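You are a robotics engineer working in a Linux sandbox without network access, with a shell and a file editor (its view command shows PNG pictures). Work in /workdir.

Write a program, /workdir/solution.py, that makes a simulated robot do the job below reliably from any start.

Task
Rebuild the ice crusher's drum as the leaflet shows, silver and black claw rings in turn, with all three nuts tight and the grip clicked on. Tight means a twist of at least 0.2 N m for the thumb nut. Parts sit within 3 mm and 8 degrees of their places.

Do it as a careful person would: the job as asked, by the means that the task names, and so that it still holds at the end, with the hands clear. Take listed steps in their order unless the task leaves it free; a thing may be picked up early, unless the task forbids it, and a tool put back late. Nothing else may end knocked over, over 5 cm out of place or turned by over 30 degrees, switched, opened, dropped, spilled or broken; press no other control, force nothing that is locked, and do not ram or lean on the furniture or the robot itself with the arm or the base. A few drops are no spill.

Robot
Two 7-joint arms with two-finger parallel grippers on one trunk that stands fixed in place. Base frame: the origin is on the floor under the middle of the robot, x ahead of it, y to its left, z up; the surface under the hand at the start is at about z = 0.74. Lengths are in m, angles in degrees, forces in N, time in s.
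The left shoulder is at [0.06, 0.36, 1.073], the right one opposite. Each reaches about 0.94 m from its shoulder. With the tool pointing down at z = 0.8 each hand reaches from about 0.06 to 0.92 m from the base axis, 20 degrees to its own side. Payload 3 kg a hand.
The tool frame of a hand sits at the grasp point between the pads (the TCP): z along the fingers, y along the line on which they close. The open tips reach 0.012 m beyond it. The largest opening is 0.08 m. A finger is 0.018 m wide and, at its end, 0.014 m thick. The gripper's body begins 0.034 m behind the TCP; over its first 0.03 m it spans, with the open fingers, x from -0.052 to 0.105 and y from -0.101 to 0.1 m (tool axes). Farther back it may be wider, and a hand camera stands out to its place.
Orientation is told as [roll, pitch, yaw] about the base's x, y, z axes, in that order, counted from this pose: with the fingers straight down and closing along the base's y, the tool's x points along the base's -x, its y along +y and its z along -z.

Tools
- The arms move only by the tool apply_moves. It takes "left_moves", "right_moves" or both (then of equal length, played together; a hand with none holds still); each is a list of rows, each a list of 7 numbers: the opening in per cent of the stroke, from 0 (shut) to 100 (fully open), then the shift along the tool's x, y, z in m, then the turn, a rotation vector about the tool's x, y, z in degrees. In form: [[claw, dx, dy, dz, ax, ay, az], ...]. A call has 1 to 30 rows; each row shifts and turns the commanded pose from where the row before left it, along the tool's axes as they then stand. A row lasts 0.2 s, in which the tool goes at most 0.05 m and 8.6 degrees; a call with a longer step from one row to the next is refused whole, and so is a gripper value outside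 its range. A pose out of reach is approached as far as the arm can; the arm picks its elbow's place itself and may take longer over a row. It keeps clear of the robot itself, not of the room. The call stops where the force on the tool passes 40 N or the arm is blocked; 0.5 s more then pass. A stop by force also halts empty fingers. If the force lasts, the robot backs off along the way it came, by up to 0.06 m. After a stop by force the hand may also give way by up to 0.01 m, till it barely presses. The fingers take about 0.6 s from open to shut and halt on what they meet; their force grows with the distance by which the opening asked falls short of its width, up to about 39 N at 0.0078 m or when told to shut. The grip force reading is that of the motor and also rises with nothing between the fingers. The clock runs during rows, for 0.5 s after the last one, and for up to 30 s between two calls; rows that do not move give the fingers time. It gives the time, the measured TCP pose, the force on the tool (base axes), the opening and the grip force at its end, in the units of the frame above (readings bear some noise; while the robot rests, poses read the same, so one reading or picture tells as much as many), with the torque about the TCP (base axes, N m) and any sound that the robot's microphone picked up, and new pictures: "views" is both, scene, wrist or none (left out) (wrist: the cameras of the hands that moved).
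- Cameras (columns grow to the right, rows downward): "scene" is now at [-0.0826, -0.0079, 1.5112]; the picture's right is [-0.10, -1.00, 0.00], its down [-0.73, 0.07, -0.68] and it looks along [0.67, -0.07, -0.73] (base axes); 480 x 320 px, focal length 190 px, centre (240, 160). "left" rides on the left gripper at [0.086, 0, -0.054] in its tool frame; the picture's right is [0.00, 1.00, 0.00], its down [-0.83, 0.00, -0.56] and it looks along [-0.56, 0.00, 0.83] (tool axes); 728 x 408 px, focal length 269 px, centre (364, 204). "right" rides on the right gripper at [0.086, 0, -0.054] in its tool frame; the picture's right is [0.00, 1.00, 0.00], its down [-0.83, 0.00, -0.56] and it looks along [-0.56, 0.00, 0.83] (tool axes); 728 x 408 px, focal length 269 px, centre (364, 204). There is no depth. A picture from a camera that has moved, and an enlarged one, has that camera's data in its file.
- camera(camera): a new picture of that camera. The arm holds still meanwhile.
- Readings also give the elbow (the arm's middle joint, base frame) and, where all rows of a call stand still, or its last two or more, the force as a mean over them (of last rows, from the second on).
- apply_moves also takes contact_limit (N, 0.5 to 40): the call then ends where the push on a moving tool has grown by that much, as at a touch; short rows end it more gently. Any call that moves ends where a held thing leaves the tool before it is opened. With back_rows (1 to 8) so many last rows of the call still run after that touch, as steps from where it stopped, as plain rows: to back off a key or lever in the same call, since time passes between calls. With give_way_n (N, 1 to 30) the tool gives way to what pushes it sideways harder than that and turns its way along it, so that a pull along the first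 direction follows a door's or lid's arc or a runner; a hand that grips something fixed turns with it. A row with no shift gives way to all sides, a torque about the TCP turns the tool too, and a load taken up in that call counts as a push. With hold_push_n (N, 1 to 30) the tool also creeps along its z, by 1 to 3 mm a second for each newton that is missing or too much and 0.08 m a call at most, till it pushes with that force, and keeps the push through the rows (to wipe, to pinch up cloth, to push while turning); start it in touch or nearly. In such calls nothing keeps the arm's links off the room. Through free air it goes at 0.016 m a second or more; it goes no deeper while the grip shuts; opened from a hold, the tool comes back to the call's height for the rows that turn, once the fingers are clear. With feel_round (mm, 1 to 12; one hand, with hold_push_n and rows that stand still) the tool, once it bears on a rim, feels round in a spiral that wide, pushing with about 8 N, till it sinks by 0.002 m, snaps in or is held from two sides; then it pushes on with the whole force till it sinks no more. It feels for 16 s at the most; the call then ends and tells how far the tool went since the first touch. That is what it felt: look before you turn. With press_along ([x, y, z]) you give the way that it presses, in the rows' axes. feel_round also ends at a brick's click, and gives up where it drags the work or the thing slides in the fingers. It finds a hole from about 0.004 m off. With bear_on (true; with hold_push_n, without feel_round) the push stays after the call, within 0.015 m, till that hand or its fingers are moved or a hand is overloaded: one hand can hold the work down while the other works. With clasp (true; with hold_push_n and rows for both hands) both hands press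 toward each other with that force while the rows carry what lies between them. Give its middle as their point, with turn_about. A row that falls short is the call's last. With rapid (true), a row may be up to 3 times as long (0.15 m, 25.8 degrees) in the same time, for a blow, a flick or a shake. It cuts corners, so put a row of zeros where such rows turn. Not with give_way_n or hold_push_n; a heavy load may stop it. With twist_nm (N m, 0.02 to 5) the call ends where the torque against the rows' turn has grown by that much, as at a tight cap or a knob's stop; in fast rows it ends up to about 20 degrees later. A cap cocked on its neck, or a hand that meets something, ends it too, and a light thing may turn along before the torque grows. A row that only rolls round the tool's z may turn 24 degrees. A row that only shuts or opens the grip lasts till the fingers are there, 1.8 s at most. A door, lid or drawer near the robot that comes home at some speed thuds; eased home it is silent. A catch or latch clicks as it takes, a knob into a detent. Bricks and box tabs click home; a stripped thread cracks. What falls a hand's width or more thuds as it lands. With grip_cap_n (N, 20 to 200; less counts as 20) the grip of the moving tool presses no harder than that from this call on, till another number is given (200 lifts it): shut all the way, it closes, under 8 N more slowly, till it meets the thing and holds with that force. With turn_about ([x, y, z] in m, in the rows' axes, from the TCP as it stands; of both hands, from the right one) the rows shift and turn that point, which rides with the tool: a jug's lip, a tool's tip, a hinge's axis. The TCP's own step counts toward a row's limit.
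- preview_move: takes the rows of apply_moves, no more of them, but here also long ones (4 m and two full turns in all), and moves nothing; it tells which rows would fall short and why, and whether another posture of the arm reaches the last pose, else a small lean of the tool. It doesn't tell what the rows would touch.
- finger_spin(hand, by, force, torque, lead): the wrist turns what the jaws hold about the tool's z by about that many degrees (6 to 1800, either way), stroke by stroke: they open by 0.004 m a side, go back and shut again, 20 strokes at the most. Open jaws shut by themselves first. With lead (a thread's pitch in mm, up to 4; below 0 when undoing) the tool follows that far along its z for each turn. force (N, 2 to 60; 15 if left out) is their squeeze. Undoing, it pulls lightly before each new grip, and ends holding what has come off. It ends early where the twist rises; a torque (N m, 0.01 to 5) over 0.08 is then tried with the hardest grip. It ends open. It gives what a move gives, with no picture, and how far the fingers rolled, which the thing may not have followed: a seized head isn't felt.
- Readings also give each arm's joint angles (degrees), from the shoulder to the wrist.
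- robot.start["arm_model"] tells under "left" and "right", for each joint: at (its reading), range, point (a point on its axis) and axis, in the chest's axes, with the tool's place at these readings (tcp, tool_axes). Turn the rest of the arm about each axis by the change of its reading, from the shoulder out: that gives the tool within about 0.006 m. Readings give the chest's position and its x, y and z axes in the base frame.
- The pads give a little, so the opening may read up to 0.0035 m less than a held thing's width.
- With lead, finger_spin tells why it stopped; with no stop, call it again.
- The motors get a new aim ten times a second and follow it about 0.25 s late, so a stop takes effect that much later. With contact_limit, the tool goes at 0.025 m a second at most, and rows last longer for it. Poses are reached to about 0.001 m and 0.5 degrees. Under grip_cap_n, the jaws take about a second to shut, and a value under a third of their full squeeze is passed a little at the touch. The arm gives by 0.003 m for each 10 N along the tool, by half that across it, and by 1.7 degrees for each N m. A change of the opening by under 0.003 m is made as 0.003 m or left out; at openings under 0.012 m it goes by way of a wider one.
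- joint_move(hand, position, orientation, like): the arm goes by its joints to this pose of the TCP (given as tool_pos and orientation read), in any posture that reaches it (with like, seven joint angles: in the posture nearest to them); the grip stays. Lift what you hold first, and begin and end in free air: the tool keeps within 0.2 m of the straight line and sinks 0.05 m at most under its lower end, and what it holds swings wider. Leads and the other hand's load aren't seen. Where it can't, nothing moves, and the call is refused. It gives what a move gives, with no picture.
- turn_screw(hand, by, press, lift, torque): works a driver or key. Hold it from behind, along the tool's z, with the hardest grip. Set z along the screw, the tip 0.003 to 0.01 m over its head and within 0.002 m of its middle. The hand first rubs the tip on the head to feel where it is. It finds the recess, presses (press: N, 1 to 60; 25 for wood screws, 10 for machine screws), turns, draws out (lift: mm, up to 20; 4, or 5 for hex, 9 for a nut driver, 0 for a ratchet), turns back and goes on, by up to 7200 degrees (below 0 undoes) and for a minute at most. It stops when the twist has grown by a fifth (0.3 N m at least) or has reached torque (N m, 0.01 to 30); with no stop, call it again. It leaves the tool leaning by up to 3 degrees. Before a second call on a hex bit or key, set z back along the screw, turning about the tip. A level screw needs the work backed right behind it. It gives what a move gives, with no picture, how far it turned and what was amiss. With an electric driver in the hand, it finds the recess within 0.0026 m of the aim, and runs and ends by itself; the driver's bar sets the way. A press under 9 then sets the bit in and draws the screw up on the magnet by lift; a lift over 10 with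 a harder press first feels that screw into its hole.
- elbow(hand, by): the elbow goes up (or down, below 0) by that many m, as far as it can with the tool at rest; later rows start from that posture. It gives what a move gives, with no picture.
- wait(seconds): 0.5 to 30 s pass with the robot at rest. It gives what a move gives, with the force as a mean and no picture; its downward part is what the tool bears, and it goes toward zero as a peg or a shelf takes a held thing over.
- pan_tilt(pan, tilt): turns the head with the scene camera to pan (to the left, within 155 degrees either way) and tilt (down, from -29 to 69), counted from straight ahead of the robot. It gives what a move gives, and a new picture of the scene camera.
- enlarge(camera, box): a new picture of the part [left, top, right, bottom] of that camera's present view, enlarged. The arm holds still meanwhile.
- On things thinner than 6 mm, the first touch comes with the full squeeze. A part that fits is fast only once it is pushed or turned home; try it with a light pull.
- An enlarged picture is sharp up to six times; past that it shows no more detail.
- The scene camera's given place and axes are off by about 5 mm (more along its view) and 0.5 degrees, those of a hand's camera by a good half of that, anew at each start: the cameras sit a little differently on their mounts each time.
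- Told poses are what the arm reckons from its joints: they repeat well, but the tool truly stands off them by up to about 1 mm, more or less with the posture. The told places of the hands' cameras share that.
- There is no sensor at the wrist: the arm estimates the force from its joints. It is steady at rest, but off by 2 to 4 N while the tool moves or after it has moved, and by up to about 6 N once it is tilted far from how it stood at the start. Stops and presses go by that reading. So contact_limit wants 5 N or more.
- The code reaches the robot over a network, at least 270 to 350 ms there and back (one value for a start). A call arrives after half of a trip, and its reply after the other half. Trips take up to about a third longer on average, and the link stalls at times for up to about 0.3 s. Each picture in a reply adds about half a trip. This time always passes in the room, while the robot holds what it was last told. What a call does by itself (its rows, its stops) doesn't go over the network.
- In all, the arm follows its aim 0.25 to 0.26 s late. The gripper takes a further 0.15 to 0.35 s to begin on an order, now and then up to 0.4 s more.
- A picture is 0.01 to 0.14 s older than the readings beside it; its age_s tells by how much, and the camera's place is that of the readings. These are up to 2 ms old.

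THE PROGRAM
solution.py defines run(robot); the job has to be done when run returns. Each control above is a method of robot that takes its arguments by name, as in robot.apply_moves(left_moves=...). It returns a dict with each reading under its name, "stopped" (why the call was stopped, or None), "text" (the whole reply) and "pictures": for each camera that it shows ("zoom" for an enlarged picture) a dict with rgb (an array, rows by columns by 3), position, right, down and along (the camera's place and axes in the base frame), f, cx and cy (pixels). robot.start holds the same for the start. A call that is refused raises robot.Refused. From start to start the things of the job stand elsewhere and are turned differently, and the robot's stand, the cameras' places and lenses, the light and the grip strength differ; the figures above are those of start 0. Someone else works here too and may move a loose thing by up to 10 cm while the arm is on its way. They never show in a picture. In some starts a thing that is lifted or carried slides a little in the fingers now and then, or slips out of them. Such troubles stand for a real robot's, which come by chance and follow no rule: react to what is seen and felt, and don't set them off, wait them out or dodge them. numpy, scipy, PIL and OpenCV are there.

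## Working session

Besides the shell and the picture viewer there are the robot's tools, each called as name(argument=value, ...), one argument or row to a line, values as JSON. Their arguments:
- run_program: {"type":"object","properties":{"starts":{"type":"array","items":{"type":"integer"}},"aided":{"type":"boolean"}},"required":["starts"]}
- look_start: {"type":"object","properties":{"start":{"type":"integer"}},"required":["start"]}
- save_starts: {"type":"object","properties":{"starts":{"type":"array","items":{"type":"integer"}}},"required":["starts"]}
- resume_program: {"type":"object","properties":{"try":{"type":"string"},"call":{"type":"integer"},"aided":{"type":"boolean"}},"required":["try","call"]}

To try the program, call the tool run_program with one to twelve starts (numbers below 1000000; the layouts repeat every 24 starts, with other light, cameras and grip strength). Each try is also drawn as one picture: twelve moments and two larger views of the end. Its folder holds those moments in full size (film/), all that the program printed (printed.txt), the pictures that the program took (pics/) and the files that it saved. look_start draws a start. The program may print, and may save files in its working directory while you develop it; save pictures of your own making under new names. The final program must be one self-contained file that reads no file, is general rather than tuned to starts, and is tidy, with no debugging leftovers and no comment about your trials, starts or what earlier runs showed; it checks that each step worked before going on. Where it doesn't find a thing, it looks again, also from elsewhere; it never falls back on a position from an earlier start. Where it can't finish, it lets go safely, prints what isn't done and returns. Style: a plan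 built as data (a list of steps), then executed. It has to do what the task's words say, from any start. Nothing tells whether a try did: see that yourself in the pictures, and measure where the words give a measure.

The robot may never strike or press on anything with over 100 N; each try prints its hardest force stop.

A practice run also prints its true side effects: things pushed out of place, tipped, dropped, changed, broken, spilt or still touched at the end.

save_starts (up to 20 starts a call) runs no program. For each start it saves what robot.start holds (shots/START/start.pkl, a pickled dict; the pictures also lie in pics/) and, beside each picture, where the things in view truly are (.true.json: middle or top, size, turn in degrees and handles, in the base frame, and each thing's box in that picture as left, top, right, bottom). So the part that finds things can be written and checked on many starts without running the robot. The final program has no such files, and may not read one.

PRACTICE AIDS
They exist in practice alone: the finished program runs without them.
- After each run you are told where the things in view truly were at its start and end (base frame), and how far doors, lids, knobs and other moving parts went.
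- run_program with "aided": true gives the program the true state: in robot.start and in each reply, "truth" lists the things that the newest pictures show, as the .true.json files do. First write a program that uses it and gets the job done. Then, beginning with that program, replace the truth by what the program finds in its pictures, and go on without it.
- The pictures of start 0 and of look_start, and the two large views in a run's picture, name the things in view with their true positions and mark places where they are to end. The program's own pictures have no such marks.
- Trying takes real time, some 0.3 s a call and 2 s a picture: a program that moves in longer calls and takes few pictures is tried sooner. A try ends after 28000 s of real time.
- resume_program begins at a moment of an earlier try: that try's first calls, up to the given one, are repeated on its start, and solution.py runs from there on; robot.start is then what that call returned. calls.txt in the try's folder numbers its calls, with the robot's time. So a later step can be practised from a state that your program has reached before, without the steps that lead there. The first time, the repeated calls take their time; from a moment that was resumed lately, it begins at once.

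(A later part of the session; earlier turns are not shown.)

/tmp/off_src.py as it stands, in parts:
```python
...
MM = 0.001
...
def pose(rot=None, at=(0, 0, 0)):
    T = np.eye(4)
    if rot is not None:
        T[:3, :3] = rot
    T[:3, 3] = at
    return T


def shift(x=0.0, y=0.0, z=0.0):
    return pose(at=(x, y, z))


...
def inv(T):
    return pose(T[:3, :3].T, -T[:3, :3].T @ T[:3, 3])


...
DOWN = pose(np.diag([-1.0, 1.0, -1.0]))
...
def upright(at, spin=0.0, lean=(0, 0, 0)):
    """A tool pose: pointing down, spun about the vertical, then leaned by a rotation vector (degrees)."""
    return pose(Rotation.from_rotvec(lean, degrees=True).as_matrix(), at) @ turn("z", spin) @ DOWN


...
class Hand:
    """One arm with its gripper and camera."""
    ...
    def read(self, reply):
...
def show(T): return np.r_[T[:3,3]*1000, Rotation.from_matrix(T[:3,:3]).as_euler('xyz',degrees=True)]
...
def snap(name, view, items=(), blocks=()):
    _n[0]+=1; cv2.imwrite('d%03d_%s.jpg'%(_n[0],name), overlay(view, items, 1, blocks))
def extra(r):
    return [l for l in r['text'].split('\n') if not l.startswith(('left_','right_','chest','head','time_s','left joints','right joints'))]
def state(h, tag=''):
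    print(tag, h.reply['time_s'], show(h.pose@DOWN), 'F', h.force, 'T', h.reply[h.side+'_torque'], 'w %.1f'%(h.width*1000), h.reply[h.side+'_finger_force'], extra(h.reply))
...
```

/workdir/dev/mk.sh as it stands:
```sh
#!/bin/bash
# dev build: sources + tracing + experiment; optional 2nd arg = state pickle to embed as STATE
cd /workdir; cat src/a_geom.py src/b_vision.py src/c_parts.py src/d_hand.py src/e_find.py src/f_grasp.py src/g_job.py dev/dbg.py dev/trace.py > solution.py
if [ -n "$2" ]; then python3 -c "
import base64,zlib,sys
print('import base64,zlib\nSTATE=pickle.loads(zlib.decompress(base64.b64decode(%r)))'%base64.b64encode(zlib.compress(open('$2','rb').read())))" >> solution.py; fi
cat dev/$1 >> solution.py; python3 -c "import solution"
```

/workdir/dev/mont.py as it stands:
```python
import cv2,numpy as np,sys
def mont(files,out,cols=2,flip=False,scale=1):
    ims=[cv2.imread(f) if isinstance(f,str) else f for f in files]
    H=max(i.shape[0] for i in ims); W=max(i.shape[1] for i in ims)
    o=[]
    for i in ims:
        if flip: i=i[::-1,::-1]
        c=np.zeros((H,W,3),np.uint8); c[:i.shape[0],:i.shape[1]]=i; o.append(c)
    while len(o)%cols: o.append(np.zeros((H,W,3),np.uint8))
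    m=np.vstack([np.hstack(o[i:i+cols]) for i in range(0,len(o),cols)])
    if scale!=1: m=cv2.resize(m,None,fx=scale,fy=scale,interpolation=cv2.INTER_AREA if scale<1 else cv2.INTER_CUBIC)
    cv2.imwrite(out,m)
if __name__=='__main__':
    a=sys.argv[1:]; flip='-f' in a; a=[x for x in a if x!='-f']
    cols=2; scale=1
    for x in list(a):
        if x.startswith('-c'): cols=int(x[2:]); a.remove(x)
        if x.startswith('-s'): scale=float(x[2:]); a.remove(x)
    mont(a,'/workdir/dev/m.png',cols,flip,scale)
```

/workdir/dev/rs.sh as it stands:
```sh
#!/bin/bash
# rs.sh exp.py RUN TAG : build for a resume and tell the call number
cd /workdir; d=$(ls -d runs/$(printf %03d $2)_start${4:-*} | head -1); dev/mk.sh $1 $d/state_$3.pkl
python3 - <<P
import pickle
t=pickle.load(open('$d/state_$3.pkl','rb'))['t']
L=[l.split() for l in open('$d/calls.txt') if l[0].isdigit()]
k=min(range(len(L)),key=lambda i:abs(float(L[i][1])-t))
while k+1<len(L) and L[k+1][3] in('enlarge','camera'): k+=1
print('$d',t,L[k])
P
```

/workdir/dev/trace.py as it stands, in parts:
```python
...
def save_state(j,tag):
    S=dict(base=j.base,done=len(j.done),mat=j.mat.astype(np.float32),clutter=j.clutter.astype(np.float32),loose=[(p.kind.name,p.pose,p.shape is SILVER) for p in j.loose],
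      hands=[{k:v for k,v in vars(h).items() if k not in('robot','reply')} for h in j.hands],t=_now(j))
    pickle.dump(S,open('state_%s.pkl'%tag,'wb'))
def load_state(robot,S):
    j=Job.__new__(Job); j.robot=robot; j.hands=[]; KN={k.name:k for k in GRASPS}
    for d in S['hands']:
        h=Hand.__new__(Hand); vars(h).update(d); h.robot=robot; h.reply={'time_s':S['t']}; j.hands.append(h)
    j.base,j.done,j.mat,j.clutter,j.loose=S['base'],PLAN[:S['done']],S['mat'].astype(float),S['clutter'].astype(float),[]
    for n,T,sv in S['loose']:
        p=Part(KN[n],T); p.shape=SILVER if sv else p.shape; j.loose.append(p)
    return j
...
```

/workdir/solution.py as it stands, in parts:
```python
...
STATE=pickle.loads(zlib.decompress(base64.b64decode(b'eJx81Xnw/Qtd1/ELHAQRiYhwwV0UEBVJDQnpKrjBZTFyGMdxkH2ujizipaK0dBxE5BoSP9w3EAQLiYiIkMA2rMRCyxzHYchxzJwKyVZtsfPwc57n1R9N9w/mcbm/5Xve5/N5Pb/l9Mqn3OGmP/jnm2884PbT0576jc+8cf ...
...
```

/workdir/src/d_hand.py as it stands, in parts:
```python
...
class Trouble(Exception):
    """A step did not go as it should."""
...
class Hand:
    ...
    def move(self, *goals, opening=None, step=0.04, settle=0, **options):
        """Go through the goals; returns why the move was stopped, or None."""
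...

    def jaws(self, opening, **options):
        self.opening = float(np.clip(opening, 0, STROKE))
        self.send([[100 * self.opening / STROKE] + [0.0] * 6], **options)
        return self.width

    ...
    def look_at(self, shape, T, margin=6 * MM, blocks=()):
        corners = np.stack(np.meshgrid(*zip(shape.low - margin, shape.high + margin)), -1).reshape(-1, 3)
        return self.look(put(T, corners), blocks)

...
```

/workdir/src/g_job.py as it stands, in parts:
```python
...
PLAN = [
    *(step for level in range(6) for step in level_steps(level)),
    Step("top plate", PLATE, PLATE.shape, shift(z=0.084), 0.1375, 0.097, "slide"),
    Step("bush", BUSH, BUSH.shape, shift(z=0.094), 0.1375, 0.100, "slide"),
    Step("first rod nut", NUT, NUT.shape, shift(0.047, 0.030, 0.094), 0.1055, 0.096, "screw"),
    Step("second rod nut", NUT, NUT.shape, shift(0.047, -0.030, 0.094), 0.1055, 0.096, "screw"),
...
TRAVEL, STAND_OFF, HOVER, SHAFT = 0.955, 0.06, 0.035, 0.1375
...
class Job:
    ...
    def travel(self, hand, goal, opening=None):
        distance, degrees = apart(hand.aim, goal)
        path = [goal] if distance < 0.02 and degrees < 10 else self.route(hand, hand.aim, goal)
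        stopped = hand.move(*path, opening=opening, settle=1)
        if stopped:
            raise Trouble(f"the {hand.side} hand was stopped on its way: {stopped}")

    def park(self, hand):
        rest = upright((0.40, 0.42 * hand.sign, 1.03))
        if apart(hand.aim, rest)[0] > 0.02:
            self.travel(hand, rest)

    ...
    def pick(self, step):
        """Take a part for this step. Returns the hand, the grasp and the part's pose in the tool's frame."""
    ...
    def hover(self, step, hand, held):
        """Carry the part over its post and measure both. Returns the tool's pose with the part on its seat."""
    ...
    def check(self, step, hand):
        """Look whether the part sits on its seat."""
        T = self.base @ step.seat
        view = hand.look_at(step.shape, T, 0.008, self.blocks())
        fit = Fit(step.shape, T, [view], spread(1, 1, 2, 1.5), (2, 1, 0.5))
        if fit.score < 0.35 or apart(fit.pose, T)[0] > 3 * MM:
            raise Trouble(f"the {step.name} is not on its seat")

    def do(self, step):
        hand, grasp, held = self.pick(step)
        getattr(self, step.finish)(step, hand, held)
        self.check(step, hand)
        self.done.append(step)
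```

resume_program(
  try="011_start4",
  call=218,
  aided=true,
)

```text
start 4: the program ran to its end; ended at 448 s after 12 calls; force stops 0; side effects: drum comb is still touched; picture: runs/012_start4/film.png
truly, at the start (base frame, m): silver claw ring middle [0.554, 0.28, 0.759], turned -33.0 degrees; comb piece middle [0.562, -0.259, 0.759], turned -87.0 degrees; black claw ring middle [0.651, 0.09, 0.759], turned 109.0 degrees; comb piece middle [0.564, -0.331, 0.759], turned -94.0 degrees; silver claw ring middle [0.784, 0.301, 0.759], turned 130.0 degrees; comb piece middle [0.464, -0.312, 0.747], turned 55.0 degrees; black claw ring middle [0.524, 0.162, 0.759], turned 63.0 degrees; comb piece middle [0.668, -0.331, 0.759], turned -88.0 degrees; silver claw ring middle [0.78, 0.193, 0.759], turned -99.0 degrees; comb piece middle [0.772, -0.259, 0.759], turned -86.0 degrees; black claw ring middle [0.668, 0.189, 0.759], turned 93.0 degrees; comb piece middle [0.774, -0.331, 0.759], turned -93.0 degrees; top plate middle [0.763, -0.179, 0.757], turned -90.0 degrees; brass bush middle [0.469, -0.086, 0.751], turned -117.0 degrees; crank arm middle [0.513, 0.01, 0.766], turned -133.0 degrees; thumb nut middle [0.584, -0.143, 0.758], turned 3.0 degrees
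truly, at the end (base frame, m): silver claw ring middle [0.708, -0.035, 0.801], turned -150.0 degrees; comb piece middle [0.708, -0.072, 0.801], turned -90.0 degrees; black claw ring middle [0.708, -0.035, 0.815], turned 90.0 degrees; comb piece middle [0.709, -0.071, 0.829], turned -90.0 degrees; silver claw ring middle [0.708, -0.035, 0.829], turned -30.0 degrees; comb piece middle [0.708, -0.071, 0.815], turned -90.0 degrees; black claw ring middle [0.708, -0.035, 0.843], turned 90.0 degrees; comb piece middle [0.704, -0.108, 0.944], turned -92.0 degrees; silver claw ring middle [0.708, -0.035, 0.773], turned -91.0 degrees; comb piece middle [0.708, -0.072, 0.773], turned -90.0 degrees; black claw ring middle [0.708, -0.035, 0.787], turned 90.0 degrees; comb piece middle [0.708, -0.072, 0.787], turned -90.0 degrees; top plate middle [0.763, -0.179, 0.757], turned -90.0 degrees; brass bush middle [0.469, -0.086, 0.751], turned -117.0 degrees; crank arm middle [0.513, 0.01, 0.766], turned -133.0 degrees; thumb nut middle [0.584, -0.143, 0.758], turned 3.0 degrees
430s comb 6: right at [ 697.65 -341.99  766.99] spin 2 [-0.65 14.97] in part [ 0.   29.46 16.18] lean 15 open 28 crowd 1.7
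  inspect 0.76 [ 667.77 -343.48  751.98   -0.14   -0.29  -87.97] 
   ! short r 446s [ 732.6 -120.3  953.8   -0.1   14.8   -0.1] goal [736.92 -83.27 954.41   0.1   14.96  -0.17] [163.5 -78.7 -93.   57.5 -68.9 104.7  42.7] right hand out of reach, approached as far as the arm can: row 11 (row 11: joint 1 at its end (1 is at the shoulder); short by 0.038 m and 0.0 degrees)
TROUBLE the right hand was stopped on its way: fell short
left 429.9 [ 400.2  420.8 1030.1   -0.1   -0.1   -0.2] F [ 1.5 -0.3 -0.2] T [0.05, 0.03, 0.04] w 29.6 0.1 []
[-39.8 -38.4  29.2 156.8  20.8  59.6 -27.2]
right 446.2 [ 732.6 -120.3  953.8   -0.1   14.8   -0.1] F [-0.2 -0.3 -1. ] T [-0.22, -0.07, -0.01] w 16.4 30.1 ['right hand out of reach, approached as far as the arm can: row 11 (row 11: joint 1 at its end (1 is at the shoulder); short by 0.038 m and 0.0 degrees)']
[163.5 -78.7 -93.   57.5 -68.9 104.7  42.7]
after wait 448.1 [ 732.5 -120.3  953.8    0.    14.8   -0.1] F [-0.3 -0.4 -0.9] T [-0.22, -0.07, 0.0] w 16.4 30.4 []
```

```bash
cd /workdir && cat > dev/e5.py <<'E'
def run(robot):
    j=load_state(robot,STATE); j.hands=[Hand(robot,'left'),Hand(robot,'right')]
    print(robot.start['arm_model'])
    h=j.hands[1]
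    def P(tag): print(tag,'%.0f'%h.reply['time_s'],show(h.pose@DOWN),h.joints,h.reply['right_elbow'])
    j.park(j.hands[0])
    for k,(x,y,s) in enumerate([(0.75,-0.27,0),(0.54,-0.27,0),(0.488,-0.316,145),(0.538,-0.341,0)]):
        j.park(h); P('park')
        j.travel(h,upright((x,y,0.83),s)); P('pick')
        j.travel(h,upright((0.685,-0.083,0.955),0)); P('hover')
    h.read(robot.elbow(hand='right',by=0.3)); P('elbow'); print(extra(h.reply))
    r=h.read(robot.joint_move(hand='right',position=[0.54,-0.27,0.955],orientation=[0,0,0],like=[10,0,0,120,0,60,10])); P('jm'); print(extra(r))
    r=h.read(robot.joint_move(hand='right',position=[0.40,-0.42,1.03],orientation=[0,0,0],like=[-10,0,0,120,0,60,-10])); P('jm'); print(extra(r))
    r=h.read(robot.joint_move(hand='right',position=[0.75,-0.27,0.955],orientation=[0,0,0],like=[10,0,0,120,0,60,10])); P('jm'); print(extra(r))
E
dev/mk.sh e5.py runs/011_start4/state_02.pkl
```

```text
(no output)
```

run_program(
  starts=[4],
  aided=true,
)

```text
start 4: the program ran to its end; ended at 56 s after 17 calls; force stops 0; side effects: none; picture: runs/013_start4/film.png
truly, at the start (base frame, m): silver claw ring middle [0.554, 0.28, 0.759], turned -33.0 degrees; comb piece middle [0.562, -0.259, 0.759], turned -87.0 degrees; black claw ring middle [0.651, 0.09, 0.759], turned 109.0 degrees; comb piece middle [0.564, -0.331, 0.759], turned -94.0 degrees; silver claw ring middle [0.784, 0.301, 0.759], turned 130.0 degrees; comb piece middle [0.464, -0.312, 0.747], turned 55.0 degrees; black claw ring middle [0.524, 0.162, 0.759], turned 63.0 degrees; comb piece middle [0.668, -0.331, 0.759], turned -88.0 degrees; silver claw ring middle [0.78, 0.193, 0.759], turned -99.0 degrees; comb piece middle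 [0.772, -0.259, 0.759], turned -86.0 degrees; black claw ring middle [0.668, 0.189, 0.759], turned 93.0 degrees; comb piece middle [0.774, -0.331, 0.759], turned -93.0 degrees; top plate middle [0.763, -0.179, 0.757], turned -90.0 degrees; brass bush middle [0.469, -0.086, 0.751], turned -117.0 degrees; crank arm middle [0.513, 0.01, 0.766], turned -133.0 degrees; thumb nut middle [0.584, -0.143, 0.758], turned 3.0 degrees
truly, at the end (base frame, m): silver claw ring middle [0.554, 0.28, 0.759], turned -33.0 degrees; comb piece middle [0.562, -0.259, 0.759], turned -87.0 degrees; black claw ring middle [0.651, 0.09, 0.759], turned 109.0 degrees; comb piece middle [0.564, -0.331, 0.759], turned -94.0 degrees; silver claw ring middle [0.784, 0.301, 0.759], turned 130.0 degrees; comb piece middle [0.464, -0.312, 0.747], turned 55.0 degrees; black claw ring middle [0.524, 0.162, 0.759], turned 63.0 degrees; comb piece middle [0.668, -0.331, 0.759], turned -88.0 degrees; silver claw ring middle [0.78, 0.193, 0.759], turned -99.0 degrees; comb piece middle [0.772, -0.259, 0.759], turned -86.0 degrees; black claw ring middle [0.668, 0.189, 0.759], turned 93.0 degrees; comb piece middle [0.774, -0.331, 0.759], turned -93.0 degrees; top plate middle [0.763, -0.179, 0.757], turned -90.0 degrees; brass bush middle [0.469, -0.086, 0.751], turned -117.0 degrees; crank arm middle [0.513, 0.01, 0.766], turned -133.0 degrees; thumb nut middle [0.584, -0.143, 0.758], turned 3.0 degrees
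 'point': [[0.06, -0.36, 0.0], [0.06, -0.36, 0.0], [0.0595, -0.3601, 0.316], [0.1386, -0.3368, 0.3161], [0.4922, -0.2328, 0.1803], [0.4922, -0.2328, 0.1803], [0.5766, -0.208, 0.0733]], 'axis': [[0.0, 0.0, 1.0], [-0.2126, 0.9771, 0.0], [-0.0017, -0.0004, 1.0], [-0.2823, 0.9593, -0.0001], [0.8104, 0.2384, -0.5352], [-0.2821, 0.9594, 0.0001], [-0.0004, 0.0, -1.0]], 'slides': [False, False, False, False, False, False, False], 'tcp': [0.5765, -0.208, -0.0267], 'tool_axes': [[-1.0, 0.0005, 0.0004], [0.0005, 1.0, 0.0], [-0.0004, 0.0, -1.0]]}}
park 5 [ 399.4 -419.2 1030.2    0.1    0.     0. ] [ -0.2 -34.6  -9.7 157.6  -6.5  56.7  -4.6] [-0.0521, -0.3739, 1.379]
pick 9 [ 750.  -269.4  829.9    0.     0.1    0. ] [ 8.9 43.2 -1.6 91.3  1.6 45.6  6.6] [0.333, -0.3199, 1.247]
hover 12 [684.9 -82.5 955.9   0.    0.    0. ] [22.3 30.1  2.  93.3 -1.2 56.7 24.7] [0.272, -0.2701, 1.305]
park 15 [ 400.1 -418.9 1029.8    0.1    0.     0. ] [  4.4 -34.9 -14.2 157.5  -9.5  56.9  -2.1] [-0.0531, -0.3891, 1.378]
pick 18 [ 540.3 -269.8  829.8    0.     0.1   -0.1] [ 14.7  16.3  -3.7 139.4   2.6  24.3   8.9] [0.2241, -0.3231, 1.3529]
hover 21 [685.2 -82.3 955.4   0.    0.1   0. ] [22.9 30.1  1.2 93.2 -0.7 56.7 24.4] [0.2709, -0.2689, 1.3049]
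park 25 [ 399.3 -419.5 1029.8    0.1   -0.1   -0.1] [  4.8 -35.2 -14.8 157.6 -10.   57.   -1.8] [-0.055, -0.391, 1.3772]
pick 31 [ 487.9 -315.4  829.     0.1   -0.1  145. ] [  42.5   12.2  -33.1  149.8   18.7   21.  -152.5] [0.19, -0.302, 1.367]
hover 37 [683.9 -82.5 954.4  -0.1   0.    0.2] [ 55.3  36.3 -38.4  92.6  25.1  60.    9.3] [0.2381, -0.1919, 1.289]
park 40 [ 400.5 -420.1 1028.5    0.    -0.1    0.3] [ 36.8 -46.7 -45.1 155.6 -34.5  65.6  17.9] [-0.0569, -0.5209, 1.3322]
pick 43 [ 538.7 -341.5  829.4    0.     0.     0.3] [ 54.1  24.  -47.2 139.2  37.4  29.3 -24.5] [0.214, -0.25, 1.3392]
hover 47 [684.7 -82.9 954.7   0.    0.    0.1] [ 60.7  39.5 -45.9  92.1  31.2  61.9   6.1] [0.232, -0.1751, 1.2801]
elbow 49 [685.5 -82.8 954.9   0.    0.    0.1] [ 36.2  31.  -14.6  93.2   8.9  57.   18.6] [0.2591, -0.2399, 1.303]
['right hand out of reach, approached as far as the arm can: row 1']
jm 51 [ 539.5 -269.8  955.3    0.    -0.2   -0.1] [ 14.6  -0.5  -3.9 138.2  -0.2  42.2  10.9] [0.1378, -0.3451, 1.39]
[]
jm 53 [ 399.4 -420.4 1030.2    0.1   -0.1    0.1] [-34.3 -37.   24.  157.2  16.8  58.4 -23.8] [-0.0282, -0.259, 1.3712]
[]
jm 56 [ 750.  -269.9  955.4   -0.2    0.2    0. ] [ 8.1 32.4 -0.7 89.5  0.3 58.3  7.2] [0.297, -0.3268, 1.295]
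[]
```

```bash
cd /workdir && python3 - <<'E'
import re
p='src/d_hand.py'; s=open(p).read()
s=s.replace('''    def jaws(self, opening, **options):''','''    def lift_elbow(self):
        """Turning the wrist swings the elbow aside bit by bit, till the shoulder would meet its stop."""
        if abs(self.joints[2]) > 25:
            self.read(self.robot.elbow(hand=self.side, by=0.25))

    def jaws(self, opening, **options):''')
open(p,'w').write(s)
p='src/g_job.py'; s=open(p).read()
s=s.replace('''            raise Trouble(f"the {hand.side} hand was stopped on its way: {stopped}")
''','''            raise Trouble(f"the {hand.side} hand was stopped on its way: {stopped}")
        hand.lift_elbow()
''')
open(p,'w').write(s)
E
cat > dev/e4.py <<'E'
def run(robot):
    j=load_state(robot,STATE)
    h=j.hands[1]
    h.read(robot.joint_move(hand='right',position=[0.40,-0.42,1.03],orientation=[0,0,0],like=[-10,-35,0,157,0,57,-10])); h.aim=h.pose.copy(); print(h.joints)
    for step in PLAN[len(j.done):14]:
        j.do(step)
        save_state(j,'%02d'%len(j.done))
    step=PLAN[14]
    hand,grasp,held=j.pick(step)
    seat,held=j.hover(step,hand,held)
    at = lambda height: shift(z=height - step.seat[2, 3]) @ seat
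    hand.move(at(step.tip+0.004), step=0.02, contact_limit=12); state(hand,'above')
    hand.move(at(step.tip-0.006), step=0.002, contact_limit=6); state(hand,'touch'); print(show(inv(j.base)@hand.pose@held))
    hand.read(robot.wait(seconds=0.5)); state(hand,'wait')
    j.held=held; save_state(j,'14b'); print(held.tolist())
    for k in range(5):
        r=hand.read(robot.finger_spin(hand=hand.side,by=1080,force=15,torque=0.3,lead=1.25)); state(hand,'spin'); print(show(inv(j.base)@hand.pose@held))
        v=hand.look_at(step.shape,j.base@step.seat,0.012); snap('nut',v,[])
        if 'twist' in r['text'] and 'no ' not in r['text']: break
E
dev/rs.sh e4.py 11 11
```

```text
runs/011_start4 423.4 ['218', '423.7', 's', 'enlarge']
```

resume_program(
  try="011_start4",
  call=218,
  aided=true,
)

```text
start 4: the program ran to its end; ended at 841 s after 73 calls; force stops 0; side effects: none; picture: runs/014_start4/film.png
truly, at the start (base frame, m): silver claw ring middle [0.554, 0.28, 0.759], turned -33.0 degrees; comb piece middle [0.562, -0.259, 0.759], turned -87.0 degrees; black claw ring middle [0.651, 0.09, 0.759], turned 109.0 degrees; comb piece middle [0.564, -0.331, 0.759], turned -94.0 degrees; silver claw ring middle [0.784, 0.301, 0.759], turned 130.0 degrees; comb piece middle [0.464, -0.312, 0.747], turned 55.0 degrees; black claw ring middle [0.524, 0.162, 0.759], turned 63.0 degrees; comb piece middle [0.668, -0.331, 0.759], turned -88.0 degrees; silver claw ring middle [0.78, 0.193, 0.759], turned -99.0 degrees; comb piece middle [0.772, -0.259, 0.759], turned -86.0 degrees; black claw ring middle [0.668, 0.189, 0.759], turned 93.0 degrees; comb piece middle [0.774, -0.331, 0.759], turned -93.0 degrees; top plate middle [0.763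, -0.179, 0.757], turned -90.0 degrees; brass bush middle [0.469, -0.086, 0.751], turned -117.0 degrees; crank arm middle [0.513, 0.01, 0.766], turned -133.0 degrees; thumb nut middle [0.584, -0.143, 0.758], turned 3.0 degrees
truly, at the end (base frame, m): silver claw ring middle [0.708, -0.036, 0.801], turned -150.0 degrees; comb piece middle [0.708, -0.072, 0.801], turned -90.0 degrees; black claw ring middle [0.708, -0.036, 0.815], turned 90.0 degrees; comb piece middle [0.708, -0.071, 0.829], turned -90.0 degrees; silver claw ring middle [0.708, -0.036, 0.829], turned -30.0 degrees; comb piece middle [0.708, -0.071, 0.815], turned -91.0 degrees; black claw ring middle [0.708, -0.035, 0.843], turned 90.0 degrees; comb piece middle [0.707, -0.071, 0.843], turned -90.0 degrees; silver claw ring middle [0.708, -0.035, 0.773], turned -90.0 degrees; comb piece middle [0.708, -0.072, 0.773], turned -90.0 degrees; black claw ring middle [0.708, -0.036, 0.787], turned 90.0 degrees; comb piece middle [0.708, -0.072, 0.787], turned -90.0 degrees; top plate middle [0.708, -0.053, 0.855], turned -90.0 degrees; brass bush middle [0.708, -0.035, 0.867], turned -115.0 degrees; crank arm middle [0.511, 0.01, 0.766], turned -131.0 degrees; thumb nut middle [0.584, -0.143, 0.758], turned 3.0 degrees
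  1.78 -0.13 -0.13 -0.09]
516s first rod nut: right at [ 563.09 -199.76  766.2 ] spin 64 [-0.    0.11] in part [ 0.  0. 14.] lean 0 open 39 crowd 0.0
  inspect 0.68 [ 562.21 -202.19  753.56   -0.81    1.17   -0.07] 
  inhand 0.76 [ 1.65  1.71 -1.16  1.29 -0.94  0.42] w 25.7
  base 0.75 [707.53 -36.54 765.33  -0.14  -0.   -89.94]
above 536.6 [737.7 -84.8 889.2   0.3   1.5  60.2] F [0.7 0.7 1.1] T [-0.14, -0.01, 0.0] w 25.7 29.8 []
   ! r 539s [736.7 -84.8 881.3] F [-0.8 -0.4  2.6] w 25.7 stopped in row 6 (right hand): the force on the tool changed by as much as was asked; the commanded pose now lies on the row's line, as far along as the tool got
touch 538.7 [736.7 -84.8 881.3   0.4   1.6  60.2] F [-0.8 -0.4  2.6] T [-0.01, 0.08, -0.11] w 25.7 29.9 ["stopped in row 6 (right hand): the force on the tool changed by as much as was asked; the commanded pose now lies on the row's line, as far along as the tool got"]
[ 46.94  29.74 101.6   -0.15   0.15  90.52]
wait 540.0 [736.7 -84.8 881.3   0.5   1.6  60.2] F [ 0.1 -0.2  1.8] T [0.0, 0.14, -0.11] w 25.7 30.4 []
[[-0.5055064023788144, -0.8624769976519443, 0.024427559749568818, -0.0019470756005287582], [-0.8626434737218506, 0.5057759892824684, 0.006073377185858097, -9.249409027267674e-05], [-0.017593021318961583, -0.018002143945403417, -0.99968315401143, 0.01432325872700091], [0.0, 0.0, 0.0, 1.0]]
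spin 604.2 [738.2 -82.6 878.1  -1.1  -0.6 -90.2] F [ 0.4 -0.4 -0.7] T [-0.26, 0.11, 0.01] w 41.0 0.1 ['fingers rolled: 1050.0', 'strokes: 7']
[ 48.19  30.1   98.47   0.99  -2.26 -59.89]
spin 667.6 [738.1 -82.8 875.4  -1.3  -0.2 -90.7] F [ 1.1 -1.4  0.5] T [0.03, 0.16, -0.07] w 40.6 0.0 ['fingers rolled: 900.0', 'strokes: 6']
[ 48.28  29.93  95.76   0.55  -2.23 -60.37]
spin 730.9 [737.7 -82.7 874.9  -0.8  -0.1 -97.5] F [ 0.4  0.  -0.1] T [-0.05, 0.03, -0.08] w 40.6 0.0 ['fingers rolled: 720.0', 'strokes: 5']
[ 48.11  29.43  95.25   0.71  -1.75 -67.18]
spin 802.3 [738.  -83.1 874.3  -0.5   0.7 -86.7] F [ 0.2  0.7 -0.6] T [-0.18, 0.12, -0.09] w 40.2 0.1 ['fingers rolled: 890.0', 'strokes: 6']
[ 48.37  30.16  94.62   0.17  -1.09 -56.37]
   ! r 840s [738.1 -83.  873.8] F [-0.1  0.2  0.3] w 41.0 fingers rolled: 246.0 strokes: 4 stopped: the twist at the wrist rose to the torque asked for
spin 840.2 [738.1 -83.  873.8   0.9   0.1  26.4] F [-0.1  0.2  0.3] T [-0.05, 0.0, -0.08] w 41.0 0.1 ['fingers rolled: 246.0', 'strokes: 4', 'stopped: the twist at the wrist rose to the torque asked for']
[45.52 32.04 94.14  1.4  -0.18 56.71]
```

```bash
cd /workdir && cat runs/014_start4/printed.txt | cut -c1-220 | head -30; ls runs/014_start4; python3 dev/mont.py -c3 -s0.7 runs/014_start4/d0*_nut.jpg runs/014_start4/d013_inspect.jpg runs/014_start4/d014_inhand.jpg runs/014_start4/d012_check.jpg runs/014_start4/d008_check.jpg
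```

```text
[ -9.8 -33.9  -0.2 157.6  -0.2  56.4  -9.9]
435s comb 6: right at [ 697.65 -341.99  766.99] spin 2 [-0.65 14.97] in part [ 0.   29.46 16.18] lean 15 open 28 crowd 1.7
  inspect 0.78 [ 667.77 -343.65  751.79   -0.11   -0.38  -88.  ] 
  inhand 0.86 [-1.11 -0.49  0.65 -0.   -0.57 -2.12] w 16.4
  base 0.78 [707.49 -36.57 765.4   -0.18  -0.01 -90.04]
  check 0.88 [ 0.33  0.32  0.46 -0.25  0.11  0.15]
464s top plate: right at [ 793.35 -207.71  765.8 ] spin -0 [ 0.23 -0.1 ] in part [47.  30.  14.5] lean 0 open 30 crowd 0.5
  inspect 0.91 [ 762.7  -161.56  751.73   -0.01    0.14  -89.97] 
  inhand 0.92 [-0.76  0.53  0.5   0.19  0.07 -1.07] w 19.9
  base 0.74 [707.87 -36.56 765.21  -0.09  -0.04 -89.96]
  check 0.84 [ 0.6   0.14  0.33 -0.02  0.11 -0.04]
490s bush: right at [469.14 -86.41 759.97] spin 74 [-0.04 -0.23] in part [ 0.   0.  11.5] lean 0 open 40 crowd 0.0
  inspect 0.95 [469.12 -87.93 748.8    0.15   0.13  -3.33] 
  inhand 0.96 [0.6  1.15 0.3  0.08 0.27 0.18] w 27.3
  base 0.64 [707.76 -36.6  765.23  -0.2    0.06 -89.93]
   ! r 513s [708.  -37.  876.4] F [ 0.4 -0.2  1.8] w 26.9 stopped in row 12 (right hand): the force on the tool changed by as much as was asked; the commanded pose now lies on the row's line, as far along as the tool got
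  check 0.41 [ 0.95  0.46  1.78 -0.13 -0.13 -0.09]
516s first rod nut: right at [ 563.09 -199.76  766.2 ] spin 64 [-0.    0.11] in part [ 0.  0. 14.] lean 0 open 39 crowd 0.0
  inspect 0.68 [ 562.21 -202.19  753.56   -0.81    1.17   -0.07] 
  inhand 0.76 [ 1.65  1.71 -1.16  1.29 -0.94  0.42] w 25.7
  base 0.75 [707.53 -36.54 765.33  -0.14  -0.   -89.94]
above 536.6 [737.7 -84.8 889.2   0.3   1.5  60.2] F [0.7 0.7 1.1] T [-0.14, -0.01, 0.0] w 25.7 29.8 []
   ! r 539s [736.7 -84.8 881.3] F [-0.8 -0.4  2.6] w 25.7 stopped in row 6 (right hand): the force on the tool changed by as much as was asked; the commanded pose now lies on the row's line, as far along as the tool got
touch 538.7 [736.7 -84.8 881.3   0.4   1.6  60.2] F [-0.8 -0.4  2.6] T [-0.01, 0.08, -0.11] w 25.7 29.9 ["stopped in row 6 (right hand): the force on the tool changed by as much as was asked; the commanded pose now lies 
[ 46.94  29.74 101.6   -0.15   0.15  90.52]
wait 540.0 [736.7 -84.8 881.3   0.5   1.6  60.2] F [ 0.1 -0.2  1.8] T [0.0, 0.14, -0.11] w 25.7 30.4 []
[[-0.5055064023788144, -0.8624769976519443, 0.024427559749568818, -0.0019470756005287582], [-0.8626434737218506, 0.5057759892824684, 0.006073377185858097, -9.249409027267674e-05], [-0.017593021318961583, -0.0180021439454
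spin 604.2 [738.2 -82.6 878.1  -1.1  -0.6 -90.2] F [ 0.4 -0.4 -0.7] T [-0.26, 0.11, 0.01] w 41.0 0.1 ['fingers rolled: 1050.0', 'strokes: 7']
[ 48.19  30.1   98.47   0.99  -2.26 -59.89]
spin 667.6 [738.1 -82.8 875.4  -1.3  -0.2 -90.7] F [ 1.1 -1.4  0.5] T [0.03, 0.16, -0.07] w 40.6 0.0 ['fingers rolled: 900.0', 'strokes: 6']
calls.txt
d001_inspect.jpg
d002_inhand.jpg
d003_base.jpg
d004_check.jpg
d005_inspect.jpg
d006_inhand.jpg
d007_base.jpg
d008_check.jpg
d009_inspect.jpg
d010_inhand.jpg
d011_base.jpg
d012_check.jpg
d013_inspect.jpg
d014_inhand.jpg
d015_base.jpg
d016_nut.jpg
d017_nut.jpg
d018_nut.jpg
d019_nut.jpg
d020_nut.jpg
film
film.png
pics
printed.txt
solution.py
state_12.pkl
state_13.pkl
state_14.pkl
state_14b.pkl
```

View /workdir/dev/m.png

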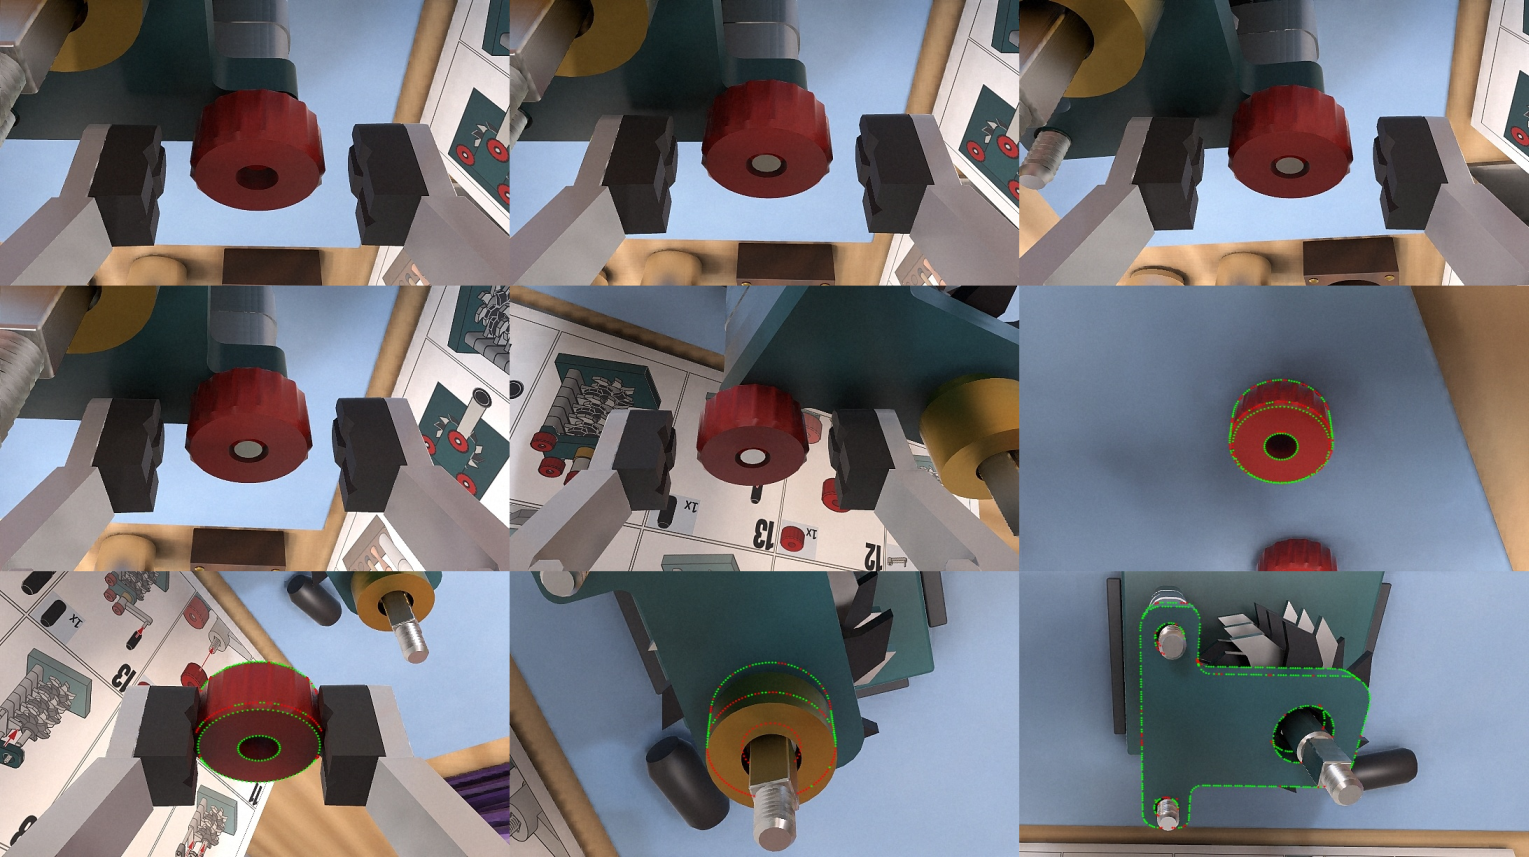

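```bash
cd /workdir && for d in runs/009_* runs/01[0-4]_*; do echo $d $(stat -c '%y' $d/printed.txt | cut -c12-19) $(ls -t --time-style=full-iso -l $d/pics | tail -1 | awk '{print substr($7,1,8)}') $(tail -1 $d/calls.txt); done; cat runs/014_start4/calls.txt | tail -22
```

```text
runs/009_start0 10:17:51 00:00:00 30 37.5 s apply_moves
runs/009_start1 10:17:40 00:00:00 30 41.6 s apply_moves
runs/009_start10 10:18:04 00:00:00 30 39.0 s apply_moves
runs/009_start11 10:18:04 00:00:00 30 37.2 s apply_moves
runs/009_start2 10:17:53 00:00:00 30 39.6 s apply_moves
runs/009_start3 10:17:39 00:00:00 30 40.5 s apply_moves
runs/009_start4 10:17:38 00:00:00 30 37.6 s apply_moves
runs/009_start5 10:17:50 00:00:00 30 37.6 s apply_moves
runs/009_start6 10:17:36 00:00:00 30 37.3 s apply_moves
runs/009_start7 10:18:02 00:00:00 30 35.6 s apply_moves
runs/009_start8 10:18:03 00:00:00 30 38.6 s apply_moves
runs/009_start9 10:17:53 00:00:00 30 38.6 s apply_moves
runs/010_start4 11:01:26 00:00:00 118 216.4 s preview_move
runs/011_start4 11:12:11 00:00:00 229 446.4 s apply_moves
runs/012_start4 11:19:49 00:00:00 230 448.1 s wait
runs/013_start4 11:21:37 00:00:00 17 56.3 s joint_move
runs/014_start4 11:34:17 00:00:00 291 840.6 s enlarge
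270 521.5 s apply_moves
271 521.8 s enlarge
272 523.3 s apply_moves
273 525.9 s apply_moves
274 527.3 s apply_moves
275 528.8 s apply_moves
276 532.1 s apply_moves
277 532.5 s enlarge
278 533.0 s enlarge
279 536.6 s apply_moves
280 538.7 s apply_moves
281 540.0 s wait
282 604.2 s finger_spin
283 604.6 s enlarge
284 667.6 s finger_spin
285 668.0 s enlarge
286 730.9 s finger_spin
287 731.2 s enlarge
288 802.3 s finger_spin
289 802.7 s enlarge
290 840.2 s finger_spin
291 840.6 s enlarge
```

```bash
cd /workdir && cat > dev/e4.py <<'E'
def run(robot):
    j=load_state(robot,STATE)
    step=PLAN[13]
    hand,grasp,held=j.pick(step)
    seat,held=j.hover(step,hand,held)
    at = lambda height: shift(z=height - step.seat[2, 3]) @ seat
    hand.move(at(0.152), step=0.02, contact_limit=12)
    hand.move(at(0.104), step=0.005, contact_limit=12); state(hand,'104')
    for z in range(102,84,-2):
        s=hand.move(at(z*MM),settle=2); 
        print(z,'%.1f'%((inv(j.base)@hand.pose@held)[2,3]*1000),hand.force,extra(hand.reply))
        hand.aim=at(z*MM)
        if hand.force[2]>32: break
    hand.aim=hand.pose.copy()
    hand.move(shift(z=0.001)@hand.pose); hand.jaws(0.034); hand.move(at(SHAFT+HOVER),settle=1)
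    j.check(step,hand); j.done.append(step); save_state(j,'14')
    for step in PLAN[14:18]:
        if step.finish=='slide':
            j.do(step)
        else:
            hand,grasp,held=j.pick(step)
            seat,held=j.hover(step,hand,held)
            at = lambda height: shift(z=height - step.seat[2, 3]) @ seat
            hand.move(at(step.tip+0.004), step=0.02, contact_limit=12)
            hand.move(at(step.tip-0.007), step=0.002, contact_limit=6); print(show(inv(j.base)@hand.pose@held))
            for k in range(4):
                r=hand.read(robot.finger_spin(hand=hand.side,by=1800,force=35,torque=0.45,lead=1.25)); state(hand,'spin'); print(show(inv(j.base)@hand.pose@held))
                v=hand.look_at(step.shape,j.base@step.seat,0.012); snap('nut',v,[])
                if r['stopped']: break
            if step is PLAN[14]:
                r=hand.read(robot.finger_spin(hand=hand.side,by=90,force=60,torque=1.2,lead=1.25)); state(hand,'hard'); print(show(inv(j.base)@hand.pose@held))
                v=hand.look_at(step.shape,j.base@step.seat,0.012); snap('nut',v,[])
            hand.aim=hand.pose.copy(); hand.opening=hand.width
            hand.move(shift(z=SHAFT+HOVER-step.seat[2,3])@hand.pose,settle=1)
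            j.check(step,hand); j.done.append(step)
        save_state(j,'%02d'%len(j.done))
E
dev/rs.sh e4.py 14 13
```

```text
runs/014_start4 490.4 ['253', '490.7', 's', 'enlarge']
```

resume_program(
  try="014_start4",
  call=253,
  aided=true,
)

```text
start 4: the program crashed; ended at 579 s after 43 calls; force stops 0; side effects: none; picture: runs/015_start4/film.png
truly, at the start (base frame, m): silver claw ring middle [0.554, 0.28, 0.759], turned -33.0 degrees; comb piece middle [0.562, -0.259, 0.759], turned -87.0 degrees; black claw ring middle [0.651, 0.09, 0.759], turned 109.0 degrees; comb piece middle [0.564, -0.331, 0.759], turned -94.0 degrees; silver claw ring middle [0.784, 0.301, 0.759], turned 130.0 degrees; comb piece middle [0.464, -0.312, 0.747], turned 55.0 degrees; black claw ring middle [0.524, 0.162, 0.759], turned 63.0 degrees; comb piece middle [0.668, -0.331, 0.759], turned -88.0 degrees; silver claw ring middle [0.78, 0.193, 0.759], turned -99.0 degrees; comb piece middle [0.772, -0.259, 0.759], turned -86.0 degrees; black claw ring middle [0.668, 0.189, 0.759], turned 93.0 degrees; comb piece middle [0.774, -0.331, 0.759], turned -93.0 degrees; top plate middle [0.763, -0.179, 0.757], turned -90.0 degrees; brass bush middle [0.469, -0.086, 0.751], turned -117.0 degrees; crank arm middle [0.513, 0.01, 0.766], turned -133.0 degrees; thumb nut middle [0.584, -0.143, 0.758], turned 3.0 degrees
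truly, at the end (base frame, m): silver claw ring middle [0.708, -0.035, 0.801], turned -151.0 degrees; comb piece middle [0.708, -0.072, 0.801], turned -90.0 degrees; black claw ring middle [0.708, -0.035, 0.815], turned 90.0 degrees; comb piece middle [0.709, -0.071, 0.829], turned -90.0 degrees; silver claw ring middle [0.708, -0.035, 0.829], turned -30.0 degrees; comb piece middle [0.708, -0.071, 0.815], turned -90.0 degrees; black claw ring middle [0.708, -0.035, 0.843], turned 90.0 degrees; comb piece middle [0.708, -0.071, 0.843], turned -90.0 degrees; silver claw ring middle [0.708, -0.035, 0.773], turned -91.0 degrees; comb piece middle [0.708, -0.072, 0.773], turned -90.0 degrees; black claw ring middle [0.708, -0.036, 0.787], turned 90.0 degrees; comb piece middle [0.708, -0.072, 0.787], turned -90.0 degrees; top plate middle [0.708, -0.054, 0.855], turned -90.0 degrees; brass bush middle [0.708, -0.035, 0.863], turned -118.0 degrees; crank arm middle [0.513, 0.01, 0.766], turned -132.0 degrees; thumb nut middle [0.584, -0.143, 0.758], turned 3.0 degrees
3] []
   ! short r 524s [708.3 -37.4 871.7   0.7   0.1  75. ] goal [707.74 -37.86 864.11   1.08   0.4   75.  ] [ 12.1  46.3  18.8  81.5 -15.9  55.4 -40.3] 
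88 95.6 [-6.1  0.5 14.2] []
   ! short r 525s [708.3 -37.4 871.6   0.6   0.1  75. ] goal [707.74 -37.86 862.11   1.08   0.4   75.  ] [ 12.1  46.3  18.7  81.5 -16.   55.4 -40.3] 
86 95.5 [-7.1  0.  16.1] []
   ! short r 530s [708.1 -39.2 938.7   1.7   0.7  75. ] goal [707.74 -37.86 948.61   1.08   0.4   75.  ] [ 11.5  41.6  20.   78.9 -14.   63.7 -41.6] 
  check 0.98 [ 0.27  0.58  1.87  0.36  1.13 -0.07]
530s first rod nut: right at [ 563.09 -199.76  766.2 ] spin 64 [-0.    0.11] in part [ 0.  0. 14.] lean 0 open 39 crowd 0.0
  inspect 0.65 [ 562.57 -201.41  752.96   -0.33    0.32    0.02] 
  inhand 0.77 [ 0.67  1.15 -0.56  0.37 -0.1   1.24] w 25.7
  base 0.84 [708.08 -37.   765.31  -0.15   0.01 -90.  ]
   ! r 552s [737.7 -84.4 884.3] F [ 0.6 -0.2  1. ] w 25.7 stopped in row 6 (right hand): the force on the tool changed by as much as was asked; the commanded pose now lies on the row's line, as far along as the tool got
[ 46.61  29.95 104.58  -0.2    0.02  91.16]
   ! r 573s [737.7 -82.1 883.1] F [ 0.4 -0.3 -0.1] w 0.0 fingers rolled: 150.0 strokes: 2 stopped: the grip shut on nothing
spin 573.4 [737.7 -82.1 883.1   0.2   0.1  90.4] F [ 0.4 -0.3 -0.1] T [-0.14, 0.16, -0.12] w 0.0 23.5 ['fingers rolled: 150.0', 'strokes: 2', 'stopped: the grip shut on nothing']
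[ 44.1   29.36 103.38   0.32   0.3  121.46]
   ! r 576s [737.8 -82.1 883.1] F [ 0.6 -0.2 -0.3] w 0.0 fingers rolled: 0.0 strokes: 0 stopped: the jaws are shut, and hold nothing
hard 576.3 [737.8 -82.1 883.1   0.2   0.1  90.4] F [ 0.6 -0.2 -0.3] T [-0.11, 0.18, -0.11] w 0.0 23.5 ['fingers rolled: 0.0', 'strokes: 0', 'stopped: the jaws are shut, and hold nothing']
[ 44.1   29.46 103.38   0.32   0.3  121.46]
  check 0.24 [ 0.78 -0.36 -0.72  0.1  -0.01  0.37]
Traceback (most recent call last):
  File "solution.py", line 1378, in run
    j.check(step,hand); j.done.append(step)
    ~~~~~~~^^^^^^^^^^^
  File "solution.py", line 1282, in g
    try: r=f(self,*a,**k)
           ~^^^^^^^^^^^^^
  File "solution.py", line 1235, in check
    raise Trouble(f"the {step.name} is not on its seat")
<run_path>.Trouble: the first rod nut is not on its seat
```

```bash
cd /workdir; cat runs/015_start4/printed.txt | cut -c1-230
```

```text
490s bush: right at [469.14 -86.41 759.97] spin 74 [-0.04 -0.23] in part [ 0.   0.  11.5] lean 0 open 40 crowd 0.0
  inspect 0.96 [469.12 -87.74 748.61   0.14   0.12  -2.75] 
  inhand 0.95 [ 0.11  0.75  0.33 -0.17 -1.25  0.34] w 26.9
  base 0.69 [707.63 -36.9  765.35  -0.18   0.02 -89.95]
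104 512.6 [708.  -37.2 880.6   1.    0.2  75. ] F [-1.6  2.9  2.2] T [-0.2, 0.19, -0.07] w 26.9 30.4 []
102 102.1 [-0.4  1.8  1.4] []
100 101.1 [-2.6  2.3  3.1] []
98 99.2 [-1.1  2.9  2.5] []
96 98.7 [-2.   2.3  4.7] []
   ! short r 520s [707.9 -37.5 873.5   0.8   0.1  75. ] goal [707.74 -37.86 870.11   1.08   0.4   75.  ] [ 12.   46.   18.9  81.6 -15.8  55.7 -40.4] 
94 97.4 [-2.8  2.   6.4] []
   ! short r 521s [708.1 -37.3 873.1   0.8   0.   75. ] goal [707.74 -37.86 868.11   1.08   0.4   75.  ] [ 12.   46.1  18.9  81.6 -15.8  55.6 -40.4] 
92 97.0 [-4.4  2.   8.6] []
   ! short r 523s [708.3 -37.4 871.9   0.8   0.   75. ] goal [707.74 -37.86 866.11   1.08   0.4   75.  ] [ 12.1  46.3  18.8  81.5 -15.8  55.5 -40.4] 
90 95.8 [-4.8  1.1 11.3] []
   ! short r 524s [708.3 -37.4 871.7   0.7   0.1  75. ] goal [707.74 -37.86 864.11   1.08   0.4   75.  ] [ 12.1  46.3  18.8  81.5 -15.9  55.4 -40.3] 
88 95.6 [-6.1  0.5 14.2] []
   ! short r 525s [708.3 -37.4 871.6   0.6   0.1  75. ] goal [707.74 -37.86 862.11   1.08   0.4   75.  ] [ 12.1  46.3  18.7  81.5 -16.   55.4 -40.3] 
86 95.5 [-7.1  0.  16.1] []
   ! short r 530s [708.1 -39.2 938.7   1.7   0.7  75. ] goal [707.74 -37.86 948.61   1.08   0.4   75.  ] [ 11.5  41.6  20.   78.9 -14.   63.7 -41.6] 
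  check 0.98 [ 0.27  0.58  1.87  0.36  1.13 -0.07]
530s first rod nut: right at [ 563.09 -199.76  766.2 ] spin 64 [-0.    0.11] in part [ 0.  0. 14.] lean 0 open 39 crowd 0.0
  inspect 0.65 [ 562.57 -201.41  752.96   -0.33    0.32    0.02] 
  inhand 0.77 [ 0.67  1.15 -0.56  0.37 -0.1   1.24] w 25.7
  base 0.84 [708.08 -37.   765.31  -0.15   0.01 -90.  ]
   ! r 552s [737.7 -84.4 884.3] F [ 0.6 -0.2  1. ] w 25.7 stopped in row 6 (right hand): the force on the tool changed by as much as was asked; the commanded pose now lies on the row's line, as far along as the tool got
[ 46.61  29.95 104.58  -0.2    0.02  91.16]
   ! r 573s [737.7 -82.1 883.1] F [ 0.4 -0.3 -0.1] w 0.0 fingers rolled: 150.0 strokes: 2 stopped: the grip shut on nothing
spin 573.4 [737.7 -82.1 883.1   0.2   0.1  90.4] F [ 0.4 -0.3 -0.1] T [-0.14, 0.16, -0.12] w 0.0 23.5 ['fingers rolled: 150.0', 'strokes: 2', 'stopped: the grip shut on nothing']
[ 44.1   29.36 103.38   0.32   0.3  121.46]
   ! r 576s [737.8 -82.1 883.1] F [ 0.6 -0.2 -0.3] w 0.0 fingers rolled: 0.0 strokes: 0 stopped: the jaws are shut, and hold nothing
hard 576.3 [737.8 -82.1 883.1   0.2   0.1  90.4] F [ 0.6 -0.2 -0.3] T [-0.11, 0.18, -0.11] w 0.0 23.5 ['fingers rolled: 0.0', 'strokes: 0', 'stopped: the jaws are shut, and hold nothing']
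[ 44.1   29.46 103.38   0.32   0.3  121.46]
  check 0.24 [ 0.78 -0.36 -0.72  0.1  -0.01  0.37]
Traceback (most recent call last):
  File "solution.py", line 1378, in run
    j.check(step,hand); j.done.append(step)
    ~~~~~~~^^^^^^^^^^^
  File "solution.py", line 1282, in g
    try: r=f(self,*a,**k)
           ~^^^^^^^^^^^^^
  File "solution.py", line 1235, in check
    raise Trouble(f"the {step.name} is not on its seat")
<run_path>.Trouble: the first rod nut is not on its seat
```

```bash
cd /workdir && ls runs/015_start4/pics runs/014_start4/pics | tr '\n' ' '; cat $(ls runs/015_start4/pics/*.json | tail -1); python3 dev/mont.py -c3 -s0.7 runs/015_start4/d00[4-9]*.jpg runs/015_start4/d010*.jpg
```

```text
runs/014_start4/pics: 258_zoom.json 258_zoom.png 266_zoom.json 266_zoom.png 273_zoom.json 273_zoom.png 274_zoom.json 274_zoom.png 279_zoom.json 279_zoom.png 283_zoom.json 283_zoom.png 289_zoom.json 289_zoom.png 290_zoom.json 290_zoom.png 295_zoom.json 295_zoom.png 299_zoom.json 299_zoom.png 305_zoom.json 305_zoom.png 306_zoom.json 306_zoom.png 311_zoom.json 311_zoom.png 314_zoom.json 314_zoom.png 321_zoom.json 321_zoom.png 322_zoom.json 322_zoom.png 328_zoom.json 328_zoom.png 331_zoom.json 331_zoom.png 334_zoom.json 334_zoom.png 337_zoom.json 337_zoom.png 339_zoom.json 339_zoom.png  runs/015_start4/pics: 296_zoom.json 296_zoom.png 300_zoom.json 300_zoom.png 306_zoom.json 306_zoom.png 307_zoom.json 307_zoom.png 323_zoom.json 323_zoom.png 326_zoom.json 326_zoom.png 332_zoom.json 332_zoom.png 333_zoom.json 333_zoom.png 338_zoom.json 338_zoom.png 340_zoom.json 340_zoom.png 342_zoom.json 342_zoom.png {"position": [0.7386, -0.1694, 1.0157], "right": [-1.0, -0.008, 0.0043], "down": [-0.0043, 0.8277, 0.5611], "along": [-0.008, 0.561, -0.8277], "f": 1338.1, "cx": 364.0, "cy":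 313.5, "age_s": 0.04}
```

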